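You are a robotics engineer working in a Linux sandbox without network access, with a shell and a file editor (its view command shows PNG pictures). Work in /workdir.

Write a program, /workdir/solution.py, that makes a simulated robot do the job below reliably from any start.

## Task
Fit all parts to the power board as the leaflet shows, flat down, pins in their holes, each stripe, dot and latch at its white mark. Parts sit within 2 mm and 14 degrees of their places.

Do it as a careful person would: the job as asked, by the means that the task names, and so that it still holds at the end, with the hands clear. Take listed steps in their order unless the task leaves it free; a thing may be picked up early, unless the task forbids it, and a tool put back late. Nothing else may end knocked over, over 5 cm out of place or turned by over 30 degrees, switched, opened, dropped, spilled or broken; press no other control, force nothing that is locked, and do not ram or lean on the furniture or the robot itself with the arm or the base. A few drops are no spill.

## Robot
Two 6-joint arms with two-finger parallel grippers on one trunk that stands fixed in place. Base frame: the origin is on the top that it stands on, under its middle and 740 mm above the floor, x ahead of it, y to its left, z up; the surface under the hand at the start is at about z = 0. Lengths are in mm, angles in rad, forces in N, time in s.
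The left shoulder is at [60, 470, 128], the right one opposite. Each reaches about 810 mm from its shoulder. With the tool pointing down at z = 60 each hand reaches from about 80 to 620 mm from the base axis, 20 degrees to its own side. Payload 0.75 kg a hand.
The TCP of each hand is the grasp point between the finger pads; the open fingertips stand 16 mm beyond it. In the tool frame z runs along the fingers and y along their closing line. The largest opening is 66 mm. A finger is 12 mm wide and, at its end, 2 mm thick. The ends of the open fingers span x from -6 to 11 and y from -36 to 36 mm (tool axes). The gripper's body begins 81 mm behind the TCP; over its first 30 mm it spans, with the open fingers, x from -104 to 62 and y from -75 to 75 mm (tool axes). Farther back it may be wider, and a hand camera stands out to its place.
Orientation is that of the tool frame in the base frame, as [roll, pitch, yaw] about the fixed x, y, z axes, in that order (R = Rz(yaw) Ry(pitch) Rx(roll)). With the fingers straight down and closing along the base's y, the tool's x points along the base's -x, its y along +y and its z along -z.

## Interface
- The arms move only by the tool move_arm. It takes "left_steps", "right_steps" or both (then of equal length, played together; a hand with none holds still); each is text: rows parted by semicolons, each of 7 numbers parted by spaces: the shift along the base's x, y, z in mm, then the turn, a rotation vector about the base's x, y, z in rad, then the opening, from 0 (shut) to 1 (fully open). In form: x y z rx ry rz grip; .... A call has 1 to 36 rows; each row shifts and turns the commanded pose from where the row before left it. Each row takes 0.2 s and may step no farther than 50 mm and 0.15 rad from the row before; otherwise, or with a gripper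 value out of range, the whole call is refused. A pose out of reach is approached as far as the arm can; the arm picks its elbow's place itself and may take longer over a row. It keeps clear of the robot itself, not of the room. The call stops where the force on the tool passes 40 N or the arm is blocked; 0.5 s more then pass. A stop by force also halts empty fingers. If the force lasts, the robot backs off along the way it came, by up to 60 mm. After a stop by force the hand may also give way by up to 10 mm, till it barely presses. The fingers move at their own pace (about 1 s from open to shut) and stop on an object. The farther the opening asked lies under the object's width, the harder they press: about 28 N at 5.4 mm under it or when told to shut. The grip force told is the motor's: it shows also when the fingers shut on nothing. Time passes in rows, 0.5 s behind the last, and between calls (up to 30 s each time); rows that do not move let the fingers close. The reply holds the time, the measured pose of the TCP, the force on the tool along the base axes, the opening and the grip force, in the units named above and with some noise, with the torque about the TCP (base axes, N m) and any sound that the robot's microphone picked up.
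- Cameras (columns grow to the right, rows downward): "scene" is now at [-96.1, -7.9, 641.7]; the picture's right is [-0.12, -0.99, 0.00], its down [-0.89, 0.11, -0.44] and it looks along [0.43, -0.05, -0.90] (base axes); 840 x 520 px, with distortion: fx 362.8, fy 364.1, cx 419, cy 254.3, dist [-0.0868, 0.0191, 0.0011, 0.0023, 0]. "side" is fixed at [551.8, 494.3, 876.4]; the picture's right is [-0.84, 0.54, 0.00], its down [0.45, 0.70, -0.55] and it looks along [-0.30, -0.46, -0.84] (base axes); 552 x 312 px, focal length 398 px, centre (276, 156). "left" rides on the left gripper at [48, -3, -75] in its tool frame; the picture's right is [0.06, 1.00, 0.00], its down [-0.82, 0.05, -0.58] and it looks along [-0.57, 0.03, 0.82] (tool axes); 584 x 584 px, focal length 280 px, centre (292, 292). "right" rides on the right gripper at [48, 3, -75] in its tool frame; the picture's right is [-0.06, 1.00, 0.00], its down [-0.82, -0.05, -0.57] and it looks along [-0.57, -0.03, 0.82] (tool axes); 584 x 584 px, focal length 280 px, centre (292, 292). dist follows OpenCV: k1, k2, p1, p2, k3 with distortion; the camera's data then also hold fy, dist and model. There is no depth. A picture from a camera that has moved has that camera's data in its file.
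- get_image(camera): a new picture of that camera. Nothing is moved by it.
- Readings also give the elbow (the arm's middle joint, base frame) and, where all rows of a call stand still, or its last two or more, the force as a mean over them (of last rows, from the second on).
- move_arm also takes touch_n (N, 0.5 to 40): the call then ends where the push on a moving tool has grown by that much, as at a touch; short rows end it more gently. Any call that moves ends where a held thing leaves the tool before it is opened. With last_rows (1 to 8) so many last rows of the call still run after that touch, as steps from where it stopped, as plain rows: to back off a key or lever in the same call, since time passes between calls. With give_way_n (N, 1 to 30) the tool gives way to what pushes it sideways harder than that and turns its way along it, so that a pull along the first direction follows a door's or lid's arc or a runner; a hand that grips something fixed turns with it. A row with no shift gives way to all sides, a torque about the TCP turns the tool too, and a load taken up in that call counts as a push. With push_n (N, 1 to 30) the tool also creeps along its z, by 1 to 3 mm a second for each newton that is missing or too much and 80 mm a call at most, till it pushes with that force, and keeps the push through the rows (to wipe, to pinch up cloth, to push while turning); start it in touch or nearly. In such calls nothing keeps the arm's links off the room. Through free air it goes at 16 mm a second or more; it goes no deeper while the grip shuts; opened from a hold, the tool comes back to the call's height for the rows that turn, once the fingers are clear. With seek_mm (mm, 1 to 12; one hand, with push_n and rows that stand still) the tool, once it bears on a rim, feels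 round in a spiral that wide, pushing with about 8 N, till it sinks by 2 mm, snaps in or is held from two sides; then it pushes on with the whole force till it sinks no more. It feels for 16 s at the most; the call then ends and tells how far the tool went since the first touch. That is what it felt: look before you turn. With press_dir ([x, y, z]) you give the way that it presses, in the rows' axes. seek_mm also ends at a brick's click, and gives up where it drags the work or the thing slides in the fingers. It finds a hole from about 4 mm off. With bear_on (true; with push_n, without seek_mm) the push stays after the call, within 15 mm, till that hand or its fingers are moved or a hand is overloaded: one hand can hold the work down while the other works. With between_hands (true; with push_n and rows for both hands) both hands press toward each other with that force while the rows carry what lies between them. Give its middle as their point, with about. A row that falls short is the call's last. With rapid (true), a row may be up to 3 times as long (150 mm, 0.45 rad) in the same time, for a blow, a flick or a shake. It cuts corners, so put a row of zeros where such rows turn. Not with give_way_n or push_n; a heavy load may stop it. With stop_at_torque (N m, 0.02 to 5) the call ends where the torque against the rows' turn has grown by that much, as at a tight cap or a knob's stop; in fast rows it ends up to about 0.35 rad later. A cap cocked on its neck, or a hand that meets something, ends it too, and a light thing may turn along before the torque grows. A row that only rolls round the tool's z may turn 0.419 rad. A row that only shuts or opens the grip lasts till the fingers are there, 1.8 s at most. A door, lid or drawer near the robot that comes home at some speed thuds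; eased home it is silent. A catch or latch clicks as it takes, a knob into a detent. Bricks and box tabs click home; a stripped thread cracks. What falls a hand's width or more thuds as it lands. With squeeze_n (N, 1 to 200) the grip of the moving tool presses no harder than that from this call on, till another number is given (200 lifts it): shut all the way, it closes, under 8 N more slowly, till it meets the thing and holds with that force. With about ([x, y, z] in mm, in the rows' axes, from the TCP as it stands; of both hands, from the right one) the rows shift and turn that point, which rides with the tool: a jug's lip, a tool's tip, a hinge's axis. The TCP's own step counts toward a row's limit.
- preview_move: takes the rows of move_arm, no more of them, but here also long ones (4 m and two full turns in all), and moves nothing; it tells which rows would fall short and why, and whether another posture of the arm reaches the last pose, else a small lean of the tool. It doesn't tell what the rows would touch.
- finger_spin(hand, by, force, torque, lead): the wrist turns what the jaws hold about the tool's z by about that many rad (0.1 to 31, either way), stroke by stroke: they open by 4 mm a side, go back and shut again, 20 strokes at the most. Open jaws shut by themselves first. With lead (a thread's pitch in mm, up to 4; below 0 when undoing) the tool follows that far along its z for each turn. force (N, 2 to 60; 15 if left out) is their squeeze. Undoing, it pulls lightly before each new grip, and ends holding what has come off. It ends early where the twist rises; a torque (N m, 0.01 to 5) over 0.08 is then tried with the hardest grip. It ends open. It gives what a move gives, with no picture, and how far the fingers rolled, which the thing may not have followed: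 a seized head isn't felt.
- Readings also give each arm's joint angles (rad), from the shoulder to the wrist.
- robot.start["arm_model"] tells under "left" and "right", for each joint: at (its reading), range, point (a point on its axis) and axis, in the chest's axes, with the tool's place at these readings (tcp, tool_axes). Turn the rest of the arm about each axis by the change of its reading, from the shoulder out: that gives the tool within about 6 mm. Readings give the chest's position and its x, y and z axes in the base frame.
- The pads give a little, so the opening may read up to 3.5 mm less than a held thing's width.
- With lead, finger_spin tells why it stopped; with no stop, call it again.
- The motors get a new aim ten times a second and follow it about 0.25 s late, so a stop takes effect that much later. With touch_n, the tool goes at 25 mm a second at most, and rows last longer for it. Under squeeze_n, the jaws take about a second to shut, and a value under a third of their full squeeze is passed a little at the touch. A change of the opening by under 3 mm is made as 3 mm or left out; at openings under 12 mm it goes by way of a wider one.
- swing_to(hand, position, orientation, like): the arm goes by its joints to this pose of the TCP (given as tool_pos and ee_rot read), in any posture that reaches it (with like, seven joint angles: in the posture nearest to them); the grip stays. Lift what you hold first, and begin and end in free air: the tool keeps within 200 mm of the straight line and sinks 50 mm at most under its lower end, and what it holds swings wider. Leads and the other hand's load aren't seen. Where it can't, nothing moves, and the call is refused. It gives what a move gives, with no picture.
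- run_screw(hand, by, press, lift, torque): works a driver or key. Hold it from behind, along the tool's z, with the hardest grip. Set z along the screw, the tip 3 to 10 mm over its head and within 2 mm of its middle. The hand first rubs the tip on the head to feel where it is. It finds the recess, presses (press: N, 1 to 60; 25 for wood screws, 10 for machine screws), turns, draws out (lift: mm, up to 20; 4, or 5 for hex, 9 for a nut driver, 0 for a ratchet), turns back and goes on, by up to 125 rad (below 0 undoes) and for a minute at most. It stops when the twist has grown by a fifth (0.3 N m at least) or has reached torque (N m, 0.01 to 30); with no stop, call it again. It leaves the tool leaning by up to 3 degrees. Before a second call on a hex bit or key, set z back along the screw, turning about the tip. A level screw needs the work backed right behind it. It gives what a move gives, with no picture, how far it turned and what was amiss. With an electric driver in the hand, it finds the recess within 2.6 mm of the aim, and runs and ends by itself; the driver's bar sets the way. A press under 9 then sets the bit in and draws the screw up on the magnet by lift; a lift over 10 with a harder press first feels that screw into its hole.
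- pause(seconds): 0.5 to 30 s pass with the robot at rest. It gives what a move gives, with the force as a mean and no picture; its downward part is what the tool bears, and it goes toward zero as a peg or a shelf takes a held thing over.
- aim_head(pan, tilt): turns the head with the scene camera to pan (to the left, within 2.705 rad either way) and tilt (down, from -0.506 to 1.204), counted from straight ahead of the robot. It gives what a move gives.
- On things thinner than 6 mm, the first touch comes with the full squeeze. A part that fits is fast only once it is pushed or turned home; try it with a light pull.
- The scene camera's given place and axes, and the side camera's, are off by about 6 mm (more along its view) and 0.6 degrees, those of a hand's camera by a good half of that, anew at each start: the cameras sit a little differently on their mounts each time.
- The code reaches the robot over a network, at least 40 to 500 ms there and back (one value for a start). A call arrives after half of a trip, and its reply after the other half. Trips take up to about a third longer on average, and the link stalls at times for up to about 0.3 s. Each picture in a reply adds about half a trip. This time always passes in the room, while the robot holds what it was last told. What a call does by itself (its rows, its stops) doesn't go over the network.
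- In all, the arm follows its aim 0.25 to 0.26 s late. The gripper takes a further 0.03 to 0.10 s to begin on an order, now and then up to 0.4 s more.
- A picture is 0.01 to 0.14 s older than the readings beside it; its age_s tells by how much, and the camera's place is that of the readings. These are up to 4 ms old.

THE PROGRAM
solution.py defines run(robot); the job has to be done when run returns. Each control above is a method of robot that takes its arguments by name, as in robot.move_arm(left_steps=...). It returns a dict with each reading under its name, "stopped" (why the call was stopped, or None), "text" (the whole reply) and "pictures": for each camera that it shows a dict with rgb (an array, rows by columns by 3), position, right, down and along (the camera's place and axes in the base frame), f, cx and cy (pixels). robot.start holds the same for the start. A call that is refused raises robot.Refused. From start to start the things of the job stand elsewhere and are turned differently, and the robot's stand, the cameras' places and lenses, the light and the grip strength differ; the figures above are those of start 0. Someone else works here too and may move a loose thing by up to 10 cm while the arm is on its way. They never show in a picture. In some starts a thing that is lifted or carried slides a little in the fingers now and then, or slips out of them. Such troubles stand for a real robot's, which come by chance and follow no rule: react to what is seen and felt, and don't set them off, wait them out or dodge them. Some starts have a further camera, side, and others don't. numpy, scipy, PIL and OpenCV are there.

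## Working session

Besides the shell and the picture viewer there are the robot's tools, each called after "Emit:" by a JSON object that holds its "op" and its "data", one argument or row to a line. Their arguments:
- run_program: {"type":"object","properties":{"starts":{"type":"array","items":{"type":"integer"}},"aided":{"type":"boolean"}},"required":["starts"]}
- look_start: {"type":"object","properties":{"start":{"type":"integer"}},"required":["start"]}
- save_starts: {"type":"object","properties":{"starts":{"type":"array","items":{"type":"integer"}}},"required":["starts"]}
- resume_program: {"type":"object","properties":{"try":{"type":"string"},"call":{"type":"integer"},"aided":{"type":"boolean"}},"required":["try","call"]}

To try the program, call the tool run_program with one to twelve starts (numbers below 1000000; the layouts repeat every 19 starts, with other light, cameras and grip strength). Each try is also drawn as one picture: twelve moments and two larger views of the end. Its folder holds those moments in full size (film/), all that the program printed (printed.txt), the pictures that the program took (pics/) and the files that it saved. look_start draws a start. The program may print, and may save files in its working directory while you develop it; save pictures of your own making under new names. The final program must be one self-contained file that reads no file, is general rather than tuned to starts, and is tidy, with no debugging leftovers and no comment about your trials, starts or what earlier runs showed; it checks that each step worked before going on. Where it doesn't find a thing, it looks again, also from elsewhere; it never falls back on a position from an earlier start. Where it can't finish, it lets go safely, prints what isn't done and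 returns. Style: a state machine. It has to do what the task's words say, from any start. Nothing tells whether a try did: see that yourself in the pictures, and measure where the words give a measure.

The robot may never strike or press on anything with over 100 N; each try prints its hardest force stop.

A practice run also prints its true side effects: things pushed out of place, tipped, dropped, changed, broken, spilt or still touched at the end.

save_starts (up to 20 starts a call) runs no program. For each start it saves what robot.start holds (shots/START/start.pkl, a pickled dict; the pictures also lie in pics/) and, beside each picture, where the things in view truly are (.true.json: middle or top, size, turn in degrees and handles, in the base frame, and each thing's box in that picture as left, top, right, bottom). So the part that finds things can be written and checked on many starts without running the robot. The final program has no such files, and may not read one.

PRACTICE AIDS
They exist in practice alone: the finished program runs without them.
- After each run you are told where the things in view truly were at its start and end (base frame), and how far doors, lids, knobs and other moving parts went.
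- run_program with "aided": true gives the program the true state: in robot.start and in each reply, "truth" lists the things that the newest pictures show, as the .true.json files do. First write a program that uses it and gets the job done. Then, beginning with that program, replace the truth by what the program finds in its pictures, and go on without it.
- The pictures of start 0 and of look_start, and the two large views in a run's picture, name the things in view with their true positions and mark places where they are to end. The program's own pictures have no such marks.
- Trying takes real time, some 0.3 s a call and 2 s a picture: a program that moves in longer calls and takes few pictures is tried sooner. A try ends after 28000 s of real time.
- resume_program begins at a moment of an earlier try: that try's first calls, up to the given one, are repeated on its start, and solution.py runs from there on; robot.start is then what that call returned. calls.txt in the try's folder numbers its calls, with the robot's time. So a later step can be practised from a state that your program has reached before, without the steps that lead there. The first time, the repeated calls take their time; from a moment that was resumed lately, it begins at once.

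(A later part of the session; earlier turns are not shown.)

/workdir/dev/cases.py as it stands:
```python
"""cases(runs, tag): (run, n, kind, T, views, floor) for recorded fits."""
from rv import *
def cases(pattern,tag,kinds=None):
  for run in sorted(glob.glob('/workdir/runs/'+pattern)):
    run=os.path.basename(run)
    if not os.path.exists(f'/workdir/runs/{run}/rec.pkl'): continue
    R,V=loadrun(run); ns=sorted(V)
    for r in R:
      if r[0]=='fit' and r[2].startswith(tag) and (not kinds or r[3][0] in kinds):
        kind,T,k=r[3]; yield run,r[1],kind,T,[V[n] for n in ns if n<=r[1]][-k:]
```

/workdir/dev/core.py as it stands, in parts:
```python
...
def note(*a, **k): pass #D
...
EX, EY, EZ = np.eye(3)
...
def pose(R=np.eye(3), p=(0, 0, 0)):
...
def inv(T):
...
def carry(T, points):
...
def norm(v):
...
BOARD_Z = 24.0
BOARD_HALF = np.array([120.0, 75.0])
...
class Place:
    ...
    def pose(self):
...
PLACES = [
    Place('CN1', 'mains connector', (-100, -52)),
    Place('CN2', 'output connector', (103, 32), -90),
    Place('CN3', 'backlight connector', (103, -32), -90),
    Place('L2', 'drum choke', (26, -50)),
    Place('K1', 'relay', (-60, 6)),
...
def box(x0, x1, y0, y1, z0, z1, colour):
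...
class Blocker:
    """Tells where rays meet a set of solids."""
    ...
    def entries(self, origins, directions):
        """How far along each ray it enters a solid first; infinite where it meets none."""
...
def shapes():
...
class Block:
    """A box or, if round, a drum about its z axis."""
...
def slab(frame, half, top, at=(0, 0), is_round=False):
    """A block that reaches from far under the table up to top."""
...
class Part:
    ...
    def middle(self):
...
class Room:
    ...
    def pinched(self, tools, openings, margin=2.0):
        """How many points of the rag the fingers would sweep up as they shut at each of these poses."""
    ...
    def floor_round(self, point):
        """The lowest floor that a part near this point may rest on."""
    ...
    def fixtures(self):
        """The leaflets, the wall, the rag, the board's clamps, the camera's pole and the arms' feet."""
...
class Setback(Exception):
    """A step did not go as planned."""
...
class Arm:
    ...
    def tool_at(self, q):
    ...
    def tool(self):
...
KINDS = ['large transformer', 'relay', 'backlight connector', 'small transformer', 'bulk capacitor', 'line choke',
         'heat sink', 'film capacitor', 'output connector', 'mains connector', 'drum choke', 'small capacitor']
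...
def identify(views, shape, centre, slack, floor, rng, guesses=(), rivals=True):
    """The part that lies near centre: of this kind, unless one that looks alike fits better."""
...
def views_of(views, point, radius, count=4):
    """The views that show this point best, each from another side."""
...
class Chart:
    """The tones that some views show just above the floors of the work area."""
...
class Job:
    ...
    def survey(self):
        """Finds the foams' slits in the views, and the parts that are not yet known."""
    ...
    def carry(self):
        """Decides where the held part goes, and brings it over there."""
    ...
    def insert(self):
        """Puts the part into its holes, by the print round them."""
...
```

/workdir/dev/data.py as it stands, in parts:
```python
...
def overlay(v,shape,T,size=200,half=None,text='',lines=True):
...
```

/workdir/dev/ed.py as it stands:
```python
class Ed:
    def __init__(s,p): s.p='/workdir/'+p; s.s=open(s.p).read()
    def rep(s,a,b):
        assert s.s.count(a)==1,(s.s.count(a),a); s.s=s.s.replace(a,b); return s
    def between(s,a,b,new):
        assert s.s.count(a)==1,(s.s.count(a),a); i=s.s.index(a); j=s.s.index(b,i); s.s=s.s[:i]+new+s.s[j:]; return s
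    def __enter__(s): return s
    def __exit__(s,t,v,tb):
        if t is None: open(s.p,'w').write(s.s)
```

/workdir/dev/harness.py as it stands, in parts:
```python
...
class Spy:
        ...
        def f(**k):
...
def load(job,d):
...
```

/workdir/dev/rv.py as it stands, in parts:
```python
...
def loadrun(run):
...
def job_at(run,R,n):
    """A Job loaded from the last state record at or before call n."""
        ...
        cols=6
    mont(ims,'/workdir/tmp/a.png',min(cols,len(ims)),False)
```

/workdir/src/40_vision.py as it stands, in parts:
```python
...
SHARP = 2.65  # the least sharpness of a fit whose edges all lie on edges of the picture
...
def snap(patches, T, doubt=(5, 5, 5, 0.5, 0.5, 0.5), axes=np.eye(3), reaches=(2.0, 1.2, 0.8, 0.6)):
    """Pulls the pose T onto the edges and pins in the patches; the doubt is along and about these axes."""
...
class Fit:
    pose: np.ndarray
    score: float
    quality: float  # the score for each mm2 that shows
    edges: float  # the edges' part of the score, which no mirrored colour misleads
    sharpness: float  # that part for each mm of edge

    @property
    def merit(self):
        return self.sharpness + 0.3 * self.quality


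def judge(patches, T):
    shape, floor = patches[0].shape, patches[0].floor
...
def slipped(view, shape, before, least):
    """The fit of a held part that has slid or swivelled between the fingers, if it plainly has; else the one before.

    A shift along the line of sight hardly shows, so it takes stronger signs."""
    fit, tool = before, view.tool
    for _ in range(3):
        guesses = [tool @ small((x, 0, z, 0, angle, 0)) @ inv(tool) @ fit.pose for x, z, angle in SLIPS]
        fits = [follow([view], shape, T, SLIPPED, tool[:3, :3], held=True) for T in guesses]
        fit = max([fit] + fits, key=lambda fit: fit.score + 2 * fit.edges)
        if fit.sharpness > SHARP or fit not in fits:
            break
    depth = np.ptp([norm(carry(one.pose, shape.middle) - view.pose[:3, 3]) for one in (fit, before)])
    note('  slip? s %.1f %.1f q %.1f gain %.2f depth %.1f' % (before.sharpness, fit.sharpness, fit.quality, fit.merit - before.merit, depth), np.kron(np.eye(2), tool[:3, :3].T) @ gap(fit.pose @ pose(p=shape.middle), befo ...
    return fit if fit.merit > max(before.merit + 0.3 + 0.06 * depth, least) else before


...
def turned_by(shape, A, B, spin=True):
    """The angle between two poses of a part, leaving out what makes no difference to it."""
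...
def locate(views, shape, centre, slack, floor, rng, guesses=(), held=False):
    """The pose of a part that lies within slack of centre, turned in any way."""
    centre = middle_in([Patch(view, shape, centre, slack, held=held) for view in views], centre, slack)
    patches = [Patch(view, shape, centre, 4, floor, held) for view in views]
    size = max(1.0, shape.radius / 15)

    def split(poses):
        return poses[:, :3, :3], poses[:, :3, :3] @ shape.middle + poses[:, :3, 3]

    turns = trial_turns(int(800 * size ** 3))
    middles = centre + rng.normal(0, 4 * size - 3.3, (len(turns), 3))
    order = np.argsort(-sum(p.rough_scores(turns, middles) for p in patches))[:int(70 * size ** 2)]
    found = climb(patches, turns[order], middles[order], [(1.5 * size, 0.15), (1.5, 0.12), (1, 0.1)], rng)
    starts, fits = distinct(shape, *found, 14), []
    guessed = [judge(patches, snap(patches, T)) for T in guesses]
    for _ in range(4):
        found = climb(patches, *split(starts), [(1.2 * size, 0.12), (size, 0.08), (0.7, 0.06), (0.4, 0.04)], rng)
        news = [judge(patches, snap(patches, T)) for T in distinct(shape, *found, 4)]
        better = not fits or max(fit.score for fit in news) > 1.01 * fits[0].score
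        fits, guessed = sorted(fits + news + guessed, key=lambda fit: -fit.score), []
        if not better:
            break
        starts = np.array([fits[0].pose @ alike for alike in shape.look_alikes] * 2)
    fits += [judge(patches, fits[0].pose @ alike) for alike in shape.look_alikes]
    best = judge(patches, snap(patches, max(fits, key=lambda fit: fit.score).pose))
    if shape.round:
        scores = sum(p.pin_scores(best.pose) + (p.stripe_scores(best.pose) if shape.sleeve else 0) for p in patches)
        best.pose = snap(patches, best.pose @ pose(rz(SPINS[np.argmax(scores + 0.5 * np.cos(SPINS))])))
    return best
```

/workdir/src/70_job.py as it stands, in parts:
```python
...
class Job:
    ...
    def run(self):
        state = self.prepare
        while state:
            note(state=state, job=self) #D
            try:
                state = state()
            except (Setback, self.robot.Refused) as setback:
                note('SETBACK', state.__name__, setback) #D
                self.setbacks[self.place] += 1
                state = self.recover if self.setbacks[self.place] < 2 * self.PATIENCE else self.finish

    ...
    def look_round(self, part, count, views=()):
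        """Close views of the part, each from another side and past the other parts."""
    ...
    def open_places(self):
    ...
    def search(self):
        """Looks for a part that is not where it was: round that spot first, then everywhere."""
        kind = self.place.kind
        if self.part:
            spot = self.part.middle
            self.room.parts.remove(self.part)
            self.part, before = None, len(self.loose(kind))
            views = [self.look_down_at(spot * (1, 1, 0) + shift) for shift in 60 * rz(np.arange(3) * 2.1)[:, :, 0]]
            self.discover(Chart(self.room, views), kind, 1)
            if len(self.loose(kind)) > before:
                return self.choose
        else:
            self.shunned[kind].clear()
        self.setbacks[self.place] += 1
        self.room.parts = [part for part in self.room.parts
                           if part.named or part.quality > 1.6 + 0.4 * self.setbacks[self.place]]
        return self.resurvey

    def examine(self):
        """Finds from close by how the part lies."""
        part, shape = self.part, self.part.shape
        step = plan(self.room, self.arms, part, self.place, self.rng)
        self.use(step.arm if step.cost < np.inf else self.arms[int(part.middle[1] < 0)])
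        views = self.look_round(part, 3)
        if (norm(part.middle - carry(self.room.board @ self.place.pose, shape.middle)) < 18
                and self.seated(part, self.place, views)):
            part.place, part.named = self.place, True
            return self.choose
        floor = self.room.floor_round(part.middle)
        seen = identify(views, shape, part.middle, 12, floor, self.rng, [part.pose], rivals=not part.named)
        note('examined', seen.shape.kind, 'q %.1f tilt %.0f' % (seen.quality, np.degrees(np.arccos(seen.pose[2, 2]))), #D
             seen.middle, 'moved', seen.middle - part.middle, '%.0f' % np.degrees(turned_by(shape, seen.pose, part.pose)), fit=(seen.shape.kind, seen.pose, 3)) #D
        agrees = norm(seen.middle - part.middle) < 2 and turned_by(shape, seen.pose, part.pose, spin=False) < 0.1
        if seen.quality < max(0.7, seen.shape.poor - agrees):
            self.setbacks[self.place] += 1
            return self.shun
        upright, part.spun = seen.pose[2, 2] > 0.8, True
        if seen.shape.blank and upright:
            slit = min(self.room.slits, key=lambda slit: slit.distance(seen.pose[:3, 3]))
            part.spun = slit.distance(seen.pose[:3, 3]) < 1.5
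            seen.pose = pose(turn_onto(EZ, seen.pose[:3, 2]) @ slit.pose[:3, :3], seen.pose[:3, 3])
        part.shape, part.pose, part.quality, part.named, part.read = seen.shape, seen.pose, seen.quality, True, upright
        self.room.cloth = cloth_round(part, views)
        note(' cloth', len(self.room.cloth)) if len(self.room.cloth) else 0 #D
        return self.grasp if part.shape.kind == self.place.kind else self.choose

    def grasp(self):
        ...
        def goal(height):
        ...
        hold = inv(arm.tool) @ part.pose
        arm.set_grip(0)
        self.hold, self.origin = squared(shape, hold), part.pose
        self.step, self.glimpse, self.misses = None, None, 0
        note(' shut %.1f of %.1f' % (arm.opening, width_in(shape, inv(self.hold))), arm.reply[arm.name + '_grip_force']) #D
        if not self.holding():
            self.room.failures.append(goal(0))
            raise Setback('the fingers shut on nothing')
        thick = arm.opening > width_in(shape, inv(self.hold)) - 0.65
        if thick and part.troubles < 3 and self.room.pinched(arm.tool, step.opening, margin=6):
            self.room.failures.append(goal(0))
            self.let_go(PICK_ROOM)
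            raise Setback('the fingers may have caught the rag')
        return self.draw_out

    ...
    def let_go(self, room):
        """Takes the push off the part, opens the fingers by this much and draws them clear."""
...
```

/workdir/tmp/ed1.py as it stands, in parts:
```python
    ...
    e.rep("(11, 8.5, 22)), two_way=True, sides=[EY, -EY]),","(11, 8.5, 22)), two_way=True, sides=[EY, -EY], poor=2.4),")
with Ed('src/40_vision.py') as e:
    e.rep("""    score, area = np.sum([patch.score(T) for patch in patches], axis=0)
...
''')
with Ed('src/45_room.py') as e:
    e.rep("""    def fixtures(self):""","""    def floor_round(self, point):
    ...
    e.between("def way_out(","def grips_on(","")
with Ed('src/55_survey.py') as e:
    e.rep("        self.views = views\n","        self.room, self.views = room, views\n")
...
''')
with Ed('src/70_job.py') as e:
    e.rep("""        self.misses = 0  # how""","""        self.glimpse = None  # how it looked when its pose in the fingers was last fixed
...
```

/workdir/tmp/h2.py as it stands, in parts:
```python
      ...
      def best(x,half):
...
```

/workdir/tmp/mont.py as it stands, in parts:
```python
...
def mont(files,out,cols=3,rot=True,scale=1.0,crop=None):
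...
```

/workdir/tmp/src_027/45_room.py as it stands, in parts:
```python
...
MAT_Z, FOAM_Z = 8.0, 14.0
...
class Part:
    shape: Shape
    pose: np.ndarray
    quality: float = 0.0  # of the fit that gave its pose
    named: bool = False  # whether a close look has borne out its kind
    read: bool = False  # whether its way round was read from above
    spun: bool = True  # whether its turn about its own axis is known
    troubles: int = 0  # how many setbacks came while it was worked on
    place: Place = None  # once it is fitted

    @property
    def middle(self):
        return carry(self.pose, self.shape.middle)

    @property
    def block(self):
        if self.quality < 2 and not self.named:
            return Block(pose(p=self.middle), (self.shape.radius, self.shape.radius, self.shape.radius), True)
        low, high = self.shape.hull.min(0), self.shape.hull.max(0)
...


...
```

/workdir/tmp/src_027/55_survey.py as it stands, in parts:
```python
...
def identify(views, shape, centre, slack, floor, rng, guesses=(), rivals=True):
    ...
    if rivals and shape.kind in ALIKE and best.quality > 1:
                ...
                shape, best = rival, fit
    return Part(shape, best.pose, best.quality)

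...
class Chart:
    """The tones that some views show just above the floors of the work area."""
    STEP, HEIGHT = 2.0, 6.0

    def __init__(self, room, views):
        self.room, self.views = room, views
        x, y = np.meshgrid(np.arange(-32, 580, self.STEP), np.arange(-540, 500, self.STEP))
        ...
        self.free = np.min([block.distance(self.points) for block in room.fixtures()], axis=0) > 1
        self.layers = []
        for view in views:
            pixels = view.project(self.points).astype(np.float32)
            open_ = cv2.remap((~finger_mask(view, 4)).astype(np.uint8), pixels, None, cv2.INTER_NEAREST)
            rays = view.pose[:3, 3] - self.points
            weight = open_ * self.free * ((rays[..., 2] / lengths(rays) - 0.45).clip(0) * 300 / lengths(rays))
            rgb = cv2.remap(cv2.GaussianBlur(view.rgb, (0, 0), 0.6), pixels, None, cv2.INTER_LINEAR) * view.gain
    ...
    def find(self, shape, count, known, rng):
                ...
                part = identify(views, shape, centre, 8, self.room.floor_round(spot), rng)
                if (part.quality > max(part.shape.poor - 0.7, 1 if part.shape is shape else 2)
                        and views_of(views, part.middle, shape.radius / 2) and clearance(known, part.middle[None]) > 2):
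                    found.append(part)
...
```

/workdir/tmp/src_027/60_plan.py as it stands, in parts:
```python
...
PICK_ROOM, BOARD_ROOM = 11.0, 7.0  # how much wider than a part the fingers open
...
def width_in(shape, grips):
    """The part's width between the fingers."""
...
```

```bash
cd /workdir; python3 - <<'E'
import sys; sys.path.insert(0,'dev')
from ed import Ed
with Ed('src/45_room.py') as e:
    e.rep("""    quality: float = 0.0  # of the fit that gave its pose
""","""    quality: float = 0.0  # of the fit that gave its pose
    sharpness: float = 0.0
""")
with Ed('src/55_survey.py') as e:
    e.rep("Part(shape, best.pose, best.quality)","Part(shape, best.pose, best.quality, best.sharpness)")
    e.rep('''    STEP, HEIGHT = 2.0, 6.0
''','''    STEP, HEIGHT = 2.0, 6.0
    RAILS = Blocker([box(x0, x1, y0, y1, MAT_Z - BOARD_Z, 0, 'aluminium') for x0, x1, y0, y1 in (
        (-134, 134, 75, 89), (-134, 134, -89, -75), (120, 134, -75, 75), (-134, -120, -75, 75))])  # round the board
''')
    e.rep('''        self.layers = []
''','''        self.layers, on_board = [], carry(inv(room.board), self.points.reshape(-1, 3))
''')
    e.rep('''            rays = view.pose[:3, 3] - self.points
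''','''            rays, eye = view.pose[:3, 3] - self.points, carry(inv(room.board), view.pose[:3, 3])
            open_ *= np.isinf(self.RAILS.entries(eye, on_board - eye)).reshape(open_.shape)
''')
E
grep -n "Part(" src/*.py dev/harness.py; sed -n 1,25p dev/harness.py; cd dev; python3 build.py
```

```text
src/55_survey.py:95:    return Part(shape, best.pose, best.quality, best.sharpness)
dev/harness.py:21:    job.room=Room(d['station'],d['board']); job.room.parts=[Part(**dict(p,shape=shapes()[p['shape']],place=at(PLACES,p['place']))) for p in d['parts']]
import pickle, time, os, glob, traceback
np.set_printoptions(precision=1,suppress=True,linewidth=190)
class Spy:
    def __init__(s,robot): s.r=robot; s.start=robot.start; s.Refused=robot.Refused; s.n=0; s.t=robot.start['time_s']
    def __getattr__(s,name):
        def f(**k):
            s.n+=1; out=getattr(s.r,name)(**k); s.truth=out.get('truth') or getattr(s,'truth0',None); s.truth0=s.truth; s.t=out.get('time_s',s.t)
            if REC and 'left_tool_pos' in out: pickle.dump(('call',s.n,name,k,{a:b for a,b in out.items() if a not in('pictures','text','truth')}),REC)
            if out.get('stopped') or 'out of reach' in out.get('text',''): note('STOP',str(out.get('stopped'))[:150],'REACH' if 'out of reach' in out['text'] else '')
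            return out
        return f
MAXSET=21; SEEN=[]; SPY=None; OUT=None; REC=None; T0=time.time(); STOP_AFTER=int(os.environ.get('STOP_AFTER',99))
def dump(job):
    ix=lambda L,x: None if x not in L else L.index(x)
    return dict(arms=[{k:v for k,v in a.__dict__.items() if k not in('robot','reply')} for a in job.arms],slits=[(b.pose,b.half) for b in job.room.slits],failures=job.room.failures,cloth=job.room.cloth,station=job.room.station,board=job.room.board,
        parts=[dict(p.__dict__,shape=p.shape.kind,place=ix(PLACES,p.place)) for p in job.room.parts],arm=ix(job.arms,job.arm),place=ix(PLACES,job.place),part=ix(job.room.parts,job.part),
        hold=job.hold,step=job.step and dict(job.step.__dict__,arm=job.arms.index(job.step.arm)),bench=job.room.bench,extra={k:getattr(job,k) for k in('origin','misses','dropped','shaken','reviews')},sheet=job.print.sheets[0.5] if not any(SEEN) else None,keys=job.print.keys)
def load(job,d):
    at=lambda L,i: None if i is None else L[i]
    for a,v in zip(job.arms,d['arms']): a.__dict__.update(v)
    job.room=Room(d['station'],d['board']); job.room.parts=[Part(**dict(p,shape=shapes()[p['shape']],place=at(PLACES,p['place']))) for p in d['parts']]
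    job.room.slits=[Block(*b) for b in d['slits']]; job.room.failures=d['failures']; job.room.cloth=d.get('cloth',job.room.cloth)
    job.arm,job.place,job.part,job.hold=at(job.arms,d['arm']),at(PLACES,d['place']),at(job.room.parts,d['part']),d['hold']
    job.room.bench=d.get('bench',d['station']); job.__dict__.update(d['extra'] or {})
    job.step=d['step'] and Step(**dict(d['step'],arm=job.arms[d['step']['arm']]))
2605 lines
```

```bash
cd /workdir/dev; export PYTHONPATH=.:../tmp:$PYTHONPATH OMP_NUM_THREADS=1; cat > ../tmp/v1.py <<'E'
from rv import *
import collections
for run in sorted(glob.glob('/workdir/runs/02[67]_*'))[int(sys.argv[1])::2]:
    run=os.path.basename(run); R,V=loadrun(run); st=[r for r in R if r[0]=='state'][0]; job=job_at(run,R,st[1])
    old=job.room.parts; views=[V[n] for n in sorted(V) if n<=st[1]]
    for v in views:
        a=[a for a in job.arms if a.name==v.name][0]; v.tool,v.gain=a.tool_at(v.q),a.gain; v.pose=v.tool@a.mount
    job.room.parts,job.views,job.place=[],views,None; t=time.process_time(); job.survey(); new=job.room.parts
    need=collections.Counter(p.kind for p in PLACES); c=collections.Counter(p.shape.kind for p in new); co=collections.Counter(p.shape.kind for p in old)
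    d=lambda c:{k:c[k]-need[k] for k in need if c[k]!=need[k]}
    print(run,'%.0fs'%(time.process_time()-t),'old',d(co),'new',d(c),[(p.shape.kind[:9],'%.1f %.1f'%(p.quality,p.sharpness),p.middle.round().astype(int).tolist()) for p in new if p.sharpness<2.2],flush=True)
E
time (python3 ../tmp/v1.py 0 & python3 ../tmp/v1.py 1; wait)
```

```text
026_start50 34s old {} new {} []
026_start51 45s old {} new {} []
026_start52 46s old {} new {} [('heat sink', '2.0 1.6', [443, 252, 37]), ('output co', '3.3 1.9', [490, -370, 7]), ('mains con', '3.0 1.6', [197, 253, 8])]
026_start53 36s old {} new {} []
026_start54 41s old {} new {} [('heat sink', '2.9 1.9', [441, 252, 34])]
026_start55 42s old {} new {} []
026_start57 38s old {} new {} []
026_start56 50s old {} new {} []
026_start58 24s old {} new {} []
026_start60 34s old {} new {} []
026_start65 25s old {} new {} []
026_start63 33s old {} new {} []
027_start61 25s old {} new {} [('heat sink', '2.7 2.0', [442, -217, 30])]
027_start59 33s old {} new {} []
027_start64 30s old {} new {} [('heat sink', '1.7 2.1', [394, 302, 31])]
027_start62 32s old {} new {} []
027_start67 33s old {} new {} []
027_start66 28s old {} new {} [('output co', '3.2 1.9', [470, -293, 7]), ('mains con', '3.8 2.1', [206, 356, 8])]
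027_start69 27s old {} new {} [('backlight', '3.3 1.9', [198, -312, 6]), ('heat sink', '2.7 2.2', [449, -221, 29]), ('small cap', '2.5 2.1', [366, -370, 7])]
027_start68 28s old {} new {} []
027_start71 30s old {} new {} [('output co', '3.6 2.2', [491, -371, 7])]
027_start70 35s old {'drum choke': 1, 'heat sink': -1} new {'drum choke': 1, 'heat sink': -1} [('drum chok', '3.0 1.9', [476, 0, 22])]
027_start79 30s old {} new {} []
027_start77 27s old {} new {} []
real	7m24.553s
user	13m24.190s
sys	0m12.349s
```

```bash
cd /workdir/dev; export PYTHONPATH=.:../tmp:$PYTHONPATH OMP_NUM_THREADS=1; cat > ../tmp/v2.py <<'E'
from rv import *
run='027_start70'; R,V=loadrun(run); st=[r for r in R if r[0]=='state'][0]; job=job_at(run,R,st[1])
views=[V[n] for n in sorted(V) if n<=st[1]]
for v in views:
    a=[a for a in job.arms if a.name==v.name][0]; v.tool,v.gain=a.tool_at(v.q),a.gain; v.pose=v.tool@a.mount
s=shapes()['heat sink']; room=job.room
def show(views,parts,barred,target):
    chart=Chart(room,views); known=[p.block for p in parts]+room.fixtures()+barred
    spots=chart.spots(s,known); print(len(spots),[(k,x.round()) for k,x in enumerate(spots) if norm((x-target)[:2])<30])
    for spot in list(spots[:9])+[target]:
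        vs=views_of(views,spot,s.radius)
        if vs:
            p=identify(vs,s,spot+(np.median(s.size)/2-6)*EZ,8,room.floor_round(spot),job.rng); print(spot.round(),len(vs),p.middle.round(),'%.1f %.1f'%(p.quality,p.sharpness))
    return [overlay(v,s,p.pose,200,45,text=str(v.n),lines=1) for v in vs]
ims=show(views,[p for p in room.parts if KINDS.index(p.shape.kind)<6],[Block(room.board,(*BOARD_HALF+14,60)),slab(pose(),(50,900),100,(-25,0))],np.array([474.,0,14]))
job=job_at(run,R,2107); room=job.room; print([(p.shape.kind,p.middle.round(),p.named) for p in room.parts if not p.place])
ims+=show([V[n] for n in sorted(V) if 2107<n<=2138],room.parts,[],np.array([396.,138,20]))
mont(ims,'/workdir/tmp/a.png',4,False)
E
python3 ../tmp/v2.py
```

```text
10 [(0, array([474.,   0.,  14.]))]
[474.   0.  14.] 4 [474.  -1.  11.] 1.0 1.6
[434. 304.   6.] 4 [432. 307.   6.] 3.6 3.0
[214. 198.  14.] 4 [221. 191.  12.] -0.0 1.0
[ 170. -190.    6.] 4 [ 171. -193.    4.] -1.3 0.3
[ 396. -206.   20.] 4 [ 397. -208.   17.] -1.0 1.0
[ 318. -272.   20.] 4 [ 321. -270.   21.] -1.7 0.4
[ 224. -410.    6.] 4 [ 218. -419.    4.] -1.1 1.0
[ 238. -352.   20.] 4 [ 248. -352.   29.] -3.0 -0.5
[ 464. -352.   20.] 4 [ 476. -335.   22.] -2.3 0.3
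[474.   0.  14.] 4 [471.   0.  14.] 0.8 2.9
[('drum choke', array([395., 132.,  29.]), True)]
18 [(0, array([390., 130.,  20.]))]
[390. 130.  20.] 3 [396. 136.  21.] 2.1 3.0
[-32. -82.   6.] 1 [-31. -66.   8.] 1.8 2.0
[286. -32.  30.] 3 [283. -24.  33.] -1.0 0.9
[286. -14.  30.] 3 [280. -17.  28.] -0.8 1.1
[380. -10.  30.] 3 [396. -19.  42.] 0.7 1.7
[376. -28.  30.] 3 [394. -19.  40.] 0.8 1.8
[ 434. -356.   14.] 4 [ 449. -349.   14.] -2.4 0.3
[ 362. -102.   30.] 2 [ 365. -101.   32.] -1.0 1.3
[458. 276.  14.] 2 [455. 276.  23.] -2.5 0.3
[396. 138.  20.] 3 [396. 136.  21.] 2.1 3.0
```

View /workdir/tmp/a.png

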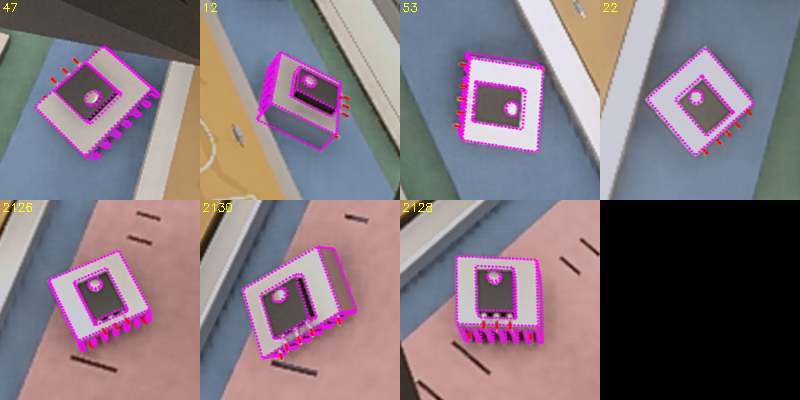

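```bash
cd /workdir; python3 - <<'E'
import sys; sys.path.insert(0,'dev')
from ed import Ed
with Ed('src/40_vision.py') as e:
    e.rep("""    @property
    def merit(self):""","""    @property
    def rank(self):
        return self.score + 2 * self.edges

    @property
    def merit(self):""")
    e.rep("key=lambda fit: fit.score + 2 * fit.edges)","key=lambda fit: fit.rank)")
    e.rep("max(fit.score for fit in news) > 1.01 * fits[0].score","max(fit.rank for fit in news) > 1.01 * fits[0].rank")
    e.rep("key=lambda fit: -fit.score), []","key=lambda fit: -fit.rank), []")
    e.rep("max(fits, key=lambda fit: fit.score).pose","max(fits, key=lambda fit: fit.rank).pose")
E
cd dev; python3 build.py; export PYTHONPATH=.:../tmp:$PYTHONPATH OMP_NUM_THREADS=1; cat > ../tmp/e3.py <<'E'
from cases import *
import collections
k=float(sys.argv[1]); Fit.rank=property(lambda f:f.score+k*f.edges)
E={(o[0],o[1]):o for o in pickle.load(open('/workdir/tmp/e1.pkl','rb'))}; cnt=collections.Counter(); out=[]
for run,n,kind,T,vs in cases('02[67]_*','examined'):
    if E[run,n][5]<2.4: continue
    cnt[kind]+=1
    if cnt[kind]%(1 if kind=='heat sink' else 8 if kind=='small capacitor' else 3): continue
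    s=shapes()[kind]; rng=np.random.default_rng(n); f=locate(vs,s,carry(T,s.middle)+rng.normal(0,2,3),12,0,rng)
    out.append((run,n,kind,turned_by(s,f.pose,T,not s.blank),norm(carry(f.pose,s.middle)-carry(T,s.middle)),f.quality,f.sharpness,E[run,n][4],E[run,n][5]))
    for v in vs: v.__dict__.pop('rgb',0)
print('k',k,len(out))
for o in out:
    if o[3]>.25 or o[4]>2: print(k,o[0][-2:],o[1],o[2],'%.2f %.1f q %.1f s %.1f was %.1f %.1f'%o[3:])
E
time (python3 ../tmp/e3.py 0 > ../tmp/e3_0.log & python3 ../tmp/e3.py 2 > ../tmp/e3_2.log; wait); cat ../tmp/e3_?.log
```

```text
2609 lines
k 0.0 331
0.0 54 1309 heat sink 0.11 3.5 q 1.6 s 2.0 was 2.3 2.8
0.0 62 1531 heat sink 3.13 1.7 q 3.6 s 2.5 was 4.2 3.0
0.0 64 1313 heat sink 1.37 1.4 q 1.6 s 1.6 was 2.3 2.8
0.0 77 1923 heat sink 0.22 2.9 q 2.3 s 2.5 was 2.2 2.8
0.0 79 1630 heat sink 0.21 2.8 q 1.6 s 2.0 was 2.3 2.8
k 2.0 331
2.0 54 1272 heat sink 0.30 1.6 q 1.7 s 2.3 was 2.2 2.8
2.0 54 1309 heat sink 0.12 3.6 q 1.6 s 2.0 was 2.3 2.8
2.0 62 1531 heat sink 3.13 1.7 q 3.6 s 2.5 was 4.2 3.0
2.0 64 1313 heat sink 1.29 3.0 q 1.6 s 1.7 was 2.3 2.8
2.0 67 1417 heat sink 0.13 4.3 q 1.3 s 1.9 was 1.9 2.6
2.0 77 1561 small capacitor 0.29 3.5 q 3.6 s 3.0 was 3.4 2.8
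2.0 79 1630 heat sink 0.21 2.8 q 1.6 s 2.0 was 2.3 2.8
real	3m8.022s
user	6m6.714s
sys	0m3.414s
```

```bash
cd /workdir; python3 - <<'E'
import sys; sys.path.insert(0,'dev')
from ed import Ed
with Ed('src/40_vision.py') as e:
    e.rep("""        if not better:
            break
        starts = np.array([fits[0].pose @ alike for alike in shape.look_alikes] * 2)
""","""        blurred = 1.4 < fits[0].sharpness < SHARP
        if not better and not blurred:
            break
        starts = np.array([fits[0].pose @ alike for alike in shape.look_alikes] * 2)
        if blurred:
            fits += [judge(patches, snap(patches, fits[0].pose @ pose(p=shift))) for shift in 3 * np.r_[np.eye(3), -np.eye(3)]]
            fits.sort(key=lambda fit: -fit.rank)
""")
E
cd dev; python3 build.py; export PYTHONPATH=.:../tmp:$PYTHONPATH OMP_NUM_THREADS=1; sed -i "s/if E\[run,n\]\[5\]<2.4: continue/if E[run,n][5]<2.4 or (len(sys.argv)>2 and kind!='heat sink'): continue/" ../tmp/e3.py; time (python3 ../tmp/e3.py 2 h > ../tmp/e3_2.log &  python3 ../tmp/v2.py; wait); cat ../tmp/e3_2.log
```

```text
2613 lines
10 [(0, array([474.,   0.,  14.]))]
[474.   0.  14.] 4 [474.  -1.  11.] 1.0 1.6
[434. 304.   6.] 4 [432. 307.   6.] 3.6 3.0
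[214. 198.  14.] 4 [221. 191.  12.] -0.0 1.0
[ 170. -190.    6.] 4 [ 171. -193.    4.] -1.3 0.3
[ 396. -206.   20.] 4 [ 398. -208.   18.] -1.0 1.1
[ 318. -272.   20.] 4 [ 322. -270.   19.] -1.4 0.5
[ 224. -410.    6.] 4 [ 220. -417.    3.] -1.2 1.0
[ 238. -352.   20.] 4 [ 241. -349.   11.] -2.7 -0.2
[ 464. -352.   20.] 4 [ 476. -345.   18.] -1.6 1.1
[474.   0.  14.] 4 [471.   0.  14.] 0.8 2.9
[('drum choke', array([395., 132.,  29.]), True)]
18 [(0, array([390., 130.,  20.]))]
[390. 130.  20.] 3 [396. 136.  21.] 2.1 3.0
[-32. -82.   6.] 1 [-31. -66.   8.] 1.8 2.1
[286. -32.  30.] 3 [280. -26.  27.] -0.9 1.1
[286. -14.  30.] 3 [283. -14.  36.] -1.0 0.9
[380. -10.  30.] 3 [393. -25.  39.] 0.6 1.7
[376. -28.  30.] 3 [391. -21.  42.] 0.5 1.5
[ 434. -356.   14.] 4 [ 449. -352.    7.] -2.5 0.2
[ 362. -102.   30.] 2 [367. -98.  43.] -0.5 1.9
[458. 276.  14.] 2 [451. 273.   4.] -2.1 0.9
[396. 138.  20.] 3 [396. 136.  21.] 2.1 3.0
k 2.0 108
2.0 54 1272 heat sink 0.30 1.6 q 1.7 s 2.3 was 2.2 2.8
2.0 62 1531 heat sink 3.13 1.7 q 3.6 s 2.5 was 4.2 3.0
2.0 67 1417 heat sink 0.13 4.3 q 1.3 s 1.9 was 1.9 2.6
2.0 67 1465 heat sink 0.31 2.8 q 3.9 s 3.0 was 3.7 2.8
real	1m47.206s
user	2m10.498s
sys	0m2.421s
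```

```bash
cd /workdir; python3 - <<'E'
import sys; sys.path.insert(0,'dev')
from ed import Ed
with Ed('src/55_survey.py') as e:
    e.rep("""                if (part.quality > max(part.shape.poor - 0.7, 1 if part.shape is shape else 2)
                        and views_of""","""                if (part.quality + (part.sharpness > 2.4) > max(part.shape.poor - 0.7, 0.8 if part.shape is shape else 2)
                        and views_of""")
with Ed('src/70_job.py') as e:
    e.rep("""        self.room.parts = [part for part in self.room.parts
                           if part.named or part.quality > 1.6 + 0.4 * self.setbacks[self.place]]
""","""        wanted, least = {place.kind for place in self.open_places()}, 1.6 + 0.4 * self.setbacks[self.place]
        self.room.parts = [part for part in self.room.parts
                           if part.place or part.shape.kind in wanted and (part.named or part.quality > least)]
""")
    e.between("        floor = self.room.floor_round(part.middle)\n        seen =","            self.setbacks[self.place] += 1\n            return self.shun","""        floor, guesses = self.room.floor_round(part.middle), [part.pose]
        for count in (3, 4):
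            views = self.look_round(part, count, views)
            seen = identify(views, shape, part.middle, 12, floor, self.rng, guesses, rivals=not part.named)
            note('examined', seen.shape.kind, 'q %.1f tilt %.0f' % (seen.quality, np.degrees(np.arccos(seen.pose[2, 2]))), #D
                 seen.middle, 'moved', seen.middle - part.middle, '%.0f' % np.degrees(turned_by(shape, seen.pose, part.pose)), 's %.1f' % seen.sharpness, fit=(seen.shape.kind, seen.pose, count)) #D
            if not 1.2 < seen.sharpness < SHARP - 0.2:
                break
            guesses.append(seen.pose)
        if seen.sharpness < 2.2 - 0.15 * self.setbacks[self.place] or seen.quality < seen.shape.poor - 1.2:
""")
    e.rep("""        thick = arm.opening > width_in(shape, inv(self.hold)) - 0.65
        if thick and part.troubles < 3 and self.room.pinched(arm.tool, step.opening, margin=6):
            self.room.failures.append(goal(0))
            self.let_go(PICK_ROOM)
            raise Setback('the fingers may have caught the rag')
""","""        excess = arm.opening - width_in(shape, inv(self.hold))
        on_rag = excess > -0.65 and part.troubles < 3 and self.room.pinched(arm.tool, step.opening, margin=6)
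        if on_rag or excess > 1.5:
            self.room.failures.append(goal(0))
            self.let_go(PICK_ROOM)
            part.named = bool(on_rag)
            raise Setback('the fingers have caught something else')
""")
E
cd dev; python3 build.py; export PYTHONPATH=.:../tmp:$PYTHONPATH; python3 - <<'E'
from rv import *
E=pickle.load(open('/workdir/tmp/e1.pkl','rb'))
for kind in KINDS: print(kind,shapes()[kind].poor,np.sort([o[4] for o in E if o[2]==kind and o[5]>2.2])[:4].round(1))
E
cat ../src/60_plan.py
```

```text
2620 lines
large transformer 2.2 [3.  3.1 3.3 3.3]
relay 2.0 [2.8 2.8 2.9 2.9]
backlight connector 2.5 [4.1 4.1 4.1 4.1]
small transformer 2.2 [3.9 3.9 3.9 4. ]
bulk capacitor 1.7 [2.4 2.7 2.7 2.7]
line choke 2.4 [3.7 3.8 3.8 3.8]
heat sink 1.1 [0.3 1.  1.3 1.4]
film capacitor 1.7 [2.1 2.2 2.4 2.5]
output connector 2.5 [3.  3.  3.1 3.2]
mains connector 2.5 [2.5 3.7 3.8 3.8]
drum choke 1.2 [1.3 1.6 1.9 2. ]
small capacitor 1.7 [2.  2.6 2.7 2.7]


# ---------------------------------------------------------------- planning grips and rests

HOVER = 40.0  # how far from its goal the hand begins to go down
PICK_ROOM, BOARD_ROOM = 11.0, 7.0  # how much wider than a part the fingers open


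def shortfall(value, wanted, scale, least):
    """A cost that grows as a value falls under what is wanted, and is endless under the least."""
    return np.where(value < least, np.inf, ((wanted - value).clip(0) / scale) ** 2)


def crowding(gaps, may_brush=False):
    """The cost of the hand's passing things so closely."""
    return shortfall(gaps, 4.5, 2.0, np.where(may_brush, -2.5, 1.2)) + 8 * (gaps < 1.2) + 3 * (1.2 - gaps).clip(0)


def grips_on(shape, frames, leans, asides, depths, slants=np.eye(3)):
    """Poses of the tool in the part's frame, and costs for how little of the part their pads cover.

    The fingers close along the frames' y, lean about it, and end so far beside and beyond the part's middle."""
    leaning, tips = ry(leans) @ DOWN, np.c_[asides, 0 * asides, depths]
    faces = np.sqrt(shape.size ** 2 @ frames ** 2) / 2 - 3
    faces[shape.round & (abs(frames[:, 2, 1]) < 0.5), 0] = 0
    dots = np.transpose(grid((-1, 0, 1), [0], np.linspace(-1, 1, 15))) * faces[:, None] @ leaning - tips[:, None]
    inside, back = 5.5 - abs(dots[..., 0]), -dots[..., 2]
    costs = (shortfall(np.minimum(inside, back).max(1), 3.5, 1.5, 1.5) + shortfall((back * (inside > 0)).max(1), 6, 3, 2)
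             + (depths / 10) ** 2 + (asides / 6) ** 2)
    R = frames @ leaning @ slants
    across = R[:, :, 1] @ (shape.hull - shape.middle).T
    tips += np.outer((across.max(1) + across.min(1)) / 2, EY) - (FINGER_X, 0, FINGER_TIP)
    return pose(R, shape.middle + np.einsum('nij,nj->ni', R, tips)), costs


def square_grips(shape, spin):
    """The grips that take a part squarely by two opposite sides: poses, costs and room."""
    leans = np.radians([10, 20, 30, 38, 44, 50, 60, 75, 90, 105, 120, 130, 136, 142, 150, 165])
    spins, leans, depths = grid(spin + np.arange(0, 6.2, np.pi / (4 if shape.round else 2)),
                                [0, *leans, *-leans, np.pi], (-7, -5, -3, -1.5, 0, 1.5, 3.5))
    grips, costs = grips_on(shape, rz(spins), leans, 0 * depths, depths)
    return grips[costs < np.inf], costs[costs < np.inf], np.full(np.isfinite(costs).sum(), PICK_ROOM)


def makeshift_grips(part, rng, count):
    """Grips at random for a part that lies awkwardly: aslant, off its middle, narrow or by its ends."""
    shape, by_ends = part.shape, rng.random(count) < 0.3
    spins = rng.uniform(0, 2 * np.pi, count) if shape.round else rng.integers(0, 4, count) * np.pi / 2
    frames, leans = rz(spins) @ rx(by_ends * rng.choice([-0.5, 0.5], count) * np.pi), rng.uniform(-np.pi, np.pi, count)
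    some = (frames @ ry(leans))[:, :, 2] @ part.pose[2, :3] > 0.55
    count = some.sum()
    slants = rng.normal(0, 0.2, (count, 3)) * (1, 0, 1) * rng.random((count, 1)) ** 0.5
    asides = rng.normal(0, shape.radius / 5, count)
    grips, costs = grips_on(shape, frames[some], leans[some], asides, rng.uniform(-0.6 * shape.radius, 4, count),
                            Rotation.from_rotvec(slants).as_matrix())
    rooms = rng.uniform(5, PICK_ROOM, count)
    costs += 1 + by_ends[some] + (lengths(slants) / 0.22) ** 2 + ((PICK_ROOM - rooms) / 4) ** 2
    return grips[costs < np.inf], costs[costs < np.inf], rooms[costs < np.inf]


def width_in(shape, grips):
    """The part's width between the fingers."""
    return np.ptp(grips[..., :3, 1] @ shape.hull.T, axis=-1)


@dataclass
class Step:
    """An arm takes the part with this grip and opening, and brings it to the pose end."""
    arm: Arm
    grip: np.ndarray
    opening: float
    end: np.ndarray
    final: bool
    cost: float


class Planner:
    """Finds the cheapest chain of grips and rests that brings a part to its place.

    The stops are poses of the part: where it is, its place, and rests. The cost of having an arm at a stop
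    with a grip is guessed at first, and checked against the room once a chain would use it."""
    REST, UNCHECKED = 3.0, 0.25

    def __init__(self, room, arms, part, place, holder=None, makeshift=None):
        """With a holder, the part is in that arm's hand; makeshift grips are tried for the first step."""
        self.room, self.arms, self.part, self.shape, self.holder = room, arms, part, part.shape, holder
        self.blocks, self.goals = room.blocks(part), range(1, 2 + self.shape.two_way)
        level = holder.tool[:3, :2].T @ part.pose[:3, :3] if holder else [np.cross(EZ, part.pose[2, :3])]
        x, y, _ = min(level, key=lambda axis: abs(axis[2]))
        self.spin = math.atan2(y, x) if self.shape.round else 0.0
        square = square_grips(self.shape, self.spin)
        if holder:
            once = [inv(part.pose) @ holder.tool], [0], [PICK_ROOM]
        else:
            once = self.best_of(*makeshift) if makeshift else [column[:0] for column in square]
        self.begin(*(np.concatenate(columns) for columns in zip(square, once)))
        self.again = np.r_[square[1], np.full(len(once[1]), np.inf)].astype(np.float32)
        self.add(room.board @ place.pose @ pose(rz((np.array(self.goals) - 1) * np.pi)), BOARD_Z,
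                 shortfall(-self.grips[:, 2, 2], 1, 1, 0.84) ** 0.5 * 30)

    def begin(self, grips, costs, rooms):
        self.grips, self.first, self.rooms, self.widths = grips, costs, rooms, width_in(self.shape, grips)
        self.stops, self.checked = self.part.pose[None], set()
        self.given = np.arange(len(grips)) >= len(grips) - bool(self.holder)
        self.costs = self.guess(self.stops, np.where(rooms + self.widths < FULL_OPENING, 0, np.inf)[None])

    def best_of(self, grips, costs, rooms):
        self.begin(grips, costs, rooms)
        for a in range(len(self.arms)):
            self.check(0, a)
        best = np.unique(np.argsort(self.costs[0] + costs)[:, :60])
        return grips[best], costs[best], rooms[best]

    def hand(self, some, room):
        points, radii, spread = hand_balls()
        return points + spread * (self.widths[some] + room)[:, None, None], radii

    def guess(self, stops, bare):
        """The costs at these stops, given those that don't depend on the arm."""
        bare = bare + shortfall(-stops[:, 2, :3] @ self.grips[:, :3, 2].T, 1, 0.4, 0.55) + self.UNCHECKED
        stop, grip = np.nonzero(bare < np.inf)
        costs = np.full((len(stops), len(self.arms), len(self.grips)), np.inf, np.float32)
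        for first in range(0, len(stop), 10000):
            s, g = stop[first:first + 10000], grip[first:first + 10000]
            for a, arm in enumerate(self.arms):
                costs[s, a, g] = bare[s, g] + arm.strain(arm.joints_for(stops[s] @ self.grips[g]))
        return costs

    def add(self, stops, floors, extra=0.0):
        points, radii = self.hand(slice(None), BOARD_ROOM)
        points = carry(self.grips, points)
        ups, which = np.unique((stops[:, 2] - np.outer(floors, [0, 0, 0, 1])).round(3), axis=0, return_inverse=True)
        bare = np.array([crowding((points @ up[:3] + up[3] - radii).min(1), self.given) for up in ups])[which]
        self.stops, self.costs = np.r_[self.stops, stops], np.r_[self.costs, self.guess(stops, bare + extra)]

    def check(self, stop, a):
        arm, feasible = self.arms[a], np.flatnonzero(self.costs[stop, a] < np.inf)
        floor = self.room.floor_at(carry(self.stops[stop], self.shape.middle)) if stop else -100
        for some in np.split(feasible, range(300, len(feasible), 300)) if len(feasible) else ():
            tools = self.stops[stop] @ self.grips[some]
            points, radii = self.hand(some, BOARD_ROOM if stop in self.goals else self.rooms[some])
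            points, out = carry(tools, points), way_out(tools)
            gaps = np.min([clearance(self.blocks, points, radii), arm.limb_clearance(self.blocks, arm.joints_for(tools)),
                           clearance(self.blocks, points + 15 * out[:, None], radii)], axis=0)
            extra = (crowding(gaps, self.given[some] | (not stop)) - self.UNCHECKED
                     - crowding((points[..., 2] - radii).min(1) - floor).clip(0, 10))
            if not stop:
                extra += 2 * np.sqrt(self.room.pinched(tools, self.widths[some] + self.rooms[some]))
            for failure in self.room.failures:
                extra += 3 * np.exp(-(((tools - failure) / (0.4, 0.4, 0.4, 10)) ** 2).sum((1, 2)))
            self.costs[stop, a, some] += extra + 0.3 * arm.strain(arm.joints_for(moved(tools, HOVER * out)))
        self.checked.add((stop, a))

    def free_round(self, points):
        """How much room the part would have at these points of the floor."""
        things = self.room.fixtures() + [part.block for part in self.room.parts if part is not self.part]
        return np.min([block.distance(points + 6 * EZ) for block in things], axis=0) - self.shape.radius

    def spots(self, xs, ys, count):
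        """Places of the station that are level, clear of other things and apart from each other."""
        points = carry(self.room.station, np.transpose(grid(xs, ys, [0])))
        points[:, 2] = self.room.floor_at(points)
        ring = (self.shape.radius + 2) * rz(np.arange(8) * np.pi / 4)[:, :, 0]
        level = (self.room.floor_at(points[:, None] + ring) == points[:, 2:]).all(1) & (points[:, 2] < BOARD_Z)
        for slit in self.room.slits:
            level &= slit.distance(points) > self.shape.radius
        free = self.free_round(points)
        merit = np.where(level & (free > 9), free.clip(0, 45) - 0.15 * lengths(points - self.room.board[:3, 3]), -np.inf)
        chosen = []
        while len(chosen) < count and merit.max() > -np.inf:
            chosen.append(points[merit.argmax()])
            merit[lengths(points - chosen[-1]) < 45] = -np.inf
        return chosen

    def add_rests(self, spots, downs, extra=0.0):
        """Adds the part's poses at these spots, with each of these directions of its own down."""
        stops, floors, middle = [], [], self.shape.middle
        for spot, down in itertools.product(spots, downs):
            R = rz(np.arange(12) * np.pi / 6) @ turn_onto(down, -EZ)
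            stops += list(pose(R, spot + ((self.shape.hull - middle) @ down).max() * EZ - R @ middle))
            floors += [spot[2]] * len(R)
        if stops:
            self.add(np.array(stops), floors, extra)

    def add_slits(self):
        """Adds the poses in which the part stands on the foam with its pins in slits."""
        pins, stops, slack = np.insert(PINS[self.shape.kind], 2, 0, axis=1), [], []
        for slit, angle in itertools.product(self.room.slits, (0, np.pi)):
            T = slit.pose @ pose(rz(angle)) @ pose(p=-pins[0] * EY)
            sunk = np.min([other.distance(carry(T, pins)) for other in self.room.slits], axis=0) < -0.6
            if sunk.all() and self.free_round(T[:3, 3]) > 0:
                stops.append(T)
                slack.append(slit.half[0] + pins[0, 0])
        pins_hidden = unit(carry(self.grips, self.arms[0].mount[:3, 3]) - self.shape.middle)[:, 2] > 0.45
        if stops:
            self.add(np.array(stops), np.full(len(stops), FOAM_Z),
                     shortfall(np.array(slack), 3.5, 3, 0)[:, None] + 6 * (pins_hidden & self.shape.blank))

    def chain(self):
        """The cost of the cheapest chain by what is known, and its stops, arms and grips."""
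        rests, upright = self.costs[self.goals.stop:], self.stops[self.goals.stop:, 2, 2] > 0.9
        onward, from_rests = [self.costs[self.goals].min(0)], []
        for count in range(4 if len(rests) else 0):
            from_rests.append((rests + (onward[-1] + self.again)).min((1, 2)) + self.REST)
            from_rests[-1][upright & (not self.part.spun) if count else ~upright] = np.inf
            onward.append((rests + from_rests[-1][:, None, None]).min(0))
        taking = self.costs[0] + self.first
        if self.holder:
            taking[:] = np.inf
            taking[self.arms.index(self.holder), -1] = 0
        totals = taking + onward
        totals[:2 if not self.part.spun else 0 if self.part.read else 1] = np.inf
        count, a, g = np.unravel_index(totals.argmin(), totals.shape)
        links = [(0, a, g)]
        for left in reversed(range(count)):
            stop = self.goals.stop + (rests[:, a, g] + from_rests[left]).argmin()
            links.append((stop, a, g))
            a, g = np.unravel_index((self.costs[stop] + onward[left] + self.again).argmin(), taking.shape)
            links.append((stop, a, g))
        return totals.min(), links + [(1 + self.costs[self.goals, a, g].argmin(), a, g)]

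    def solve(self):
        while True:
            cost, links = self.chain()
            unchecked = {link[:2] for link in links[bool(self.holder):]} - self.checked
            if cost == np.inf or not unchecked:
                return cost, links
            for stop, a in unchecked:
                self.check(stop, a)

    def first_step(self):
        """The first step of the cheapest chain; its cost is endless if there is none."""
        cost, links = self.solve()
        foam = [spot for side in (-1, 1) for spot in
                self.spots(FOAM_X + np.arange(-100, 101, 10), side * FOAM_Y + np.arange(-60, 61, 10), 6)]
        near = self.spots(np.arange(-200, -90, 10), np.arange(-150, 151, 10), 4)
        if cost > self.REST + 0.5:
            if self.shape.stands:
                self.add_rests(foam + near, [-EZ])
            else:
                self.add_slits()
            cost, links = self.solve()
        if cost > 2 * self.REST + 3:
            for down in (EX, -EX, EY, -EY, EZ):
                steady = any(down @ side > 0.5 for side in self.shape.sides)
                self.add_rests(near + foam[::3], [rz(self.spin) @ down], 0 if steady else 0.7)
            cost, links = self.solve()
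        self.links = links #D
        stop, a, g = links[1]
        return Step(self.arms[a], self.grips[g], self.widths[g] + self.rooms[g], self.stops[stop], stop in self.goals, cost)


def plan(room, arms, part, place, rng):
    """The first step for a part that lies loose."""
    step = Planner(room, arms, part, place).first_step()
    for bearable, count in ((11, 30000), (24, 150000)):
        if step.cost > bearable:
            other = Planner(room, arms, part, place, makeshift=makeshift_grips(part, rng, count)).first_step()
            step = min(step, other, key=lambda step: step.cost)
    return step
```

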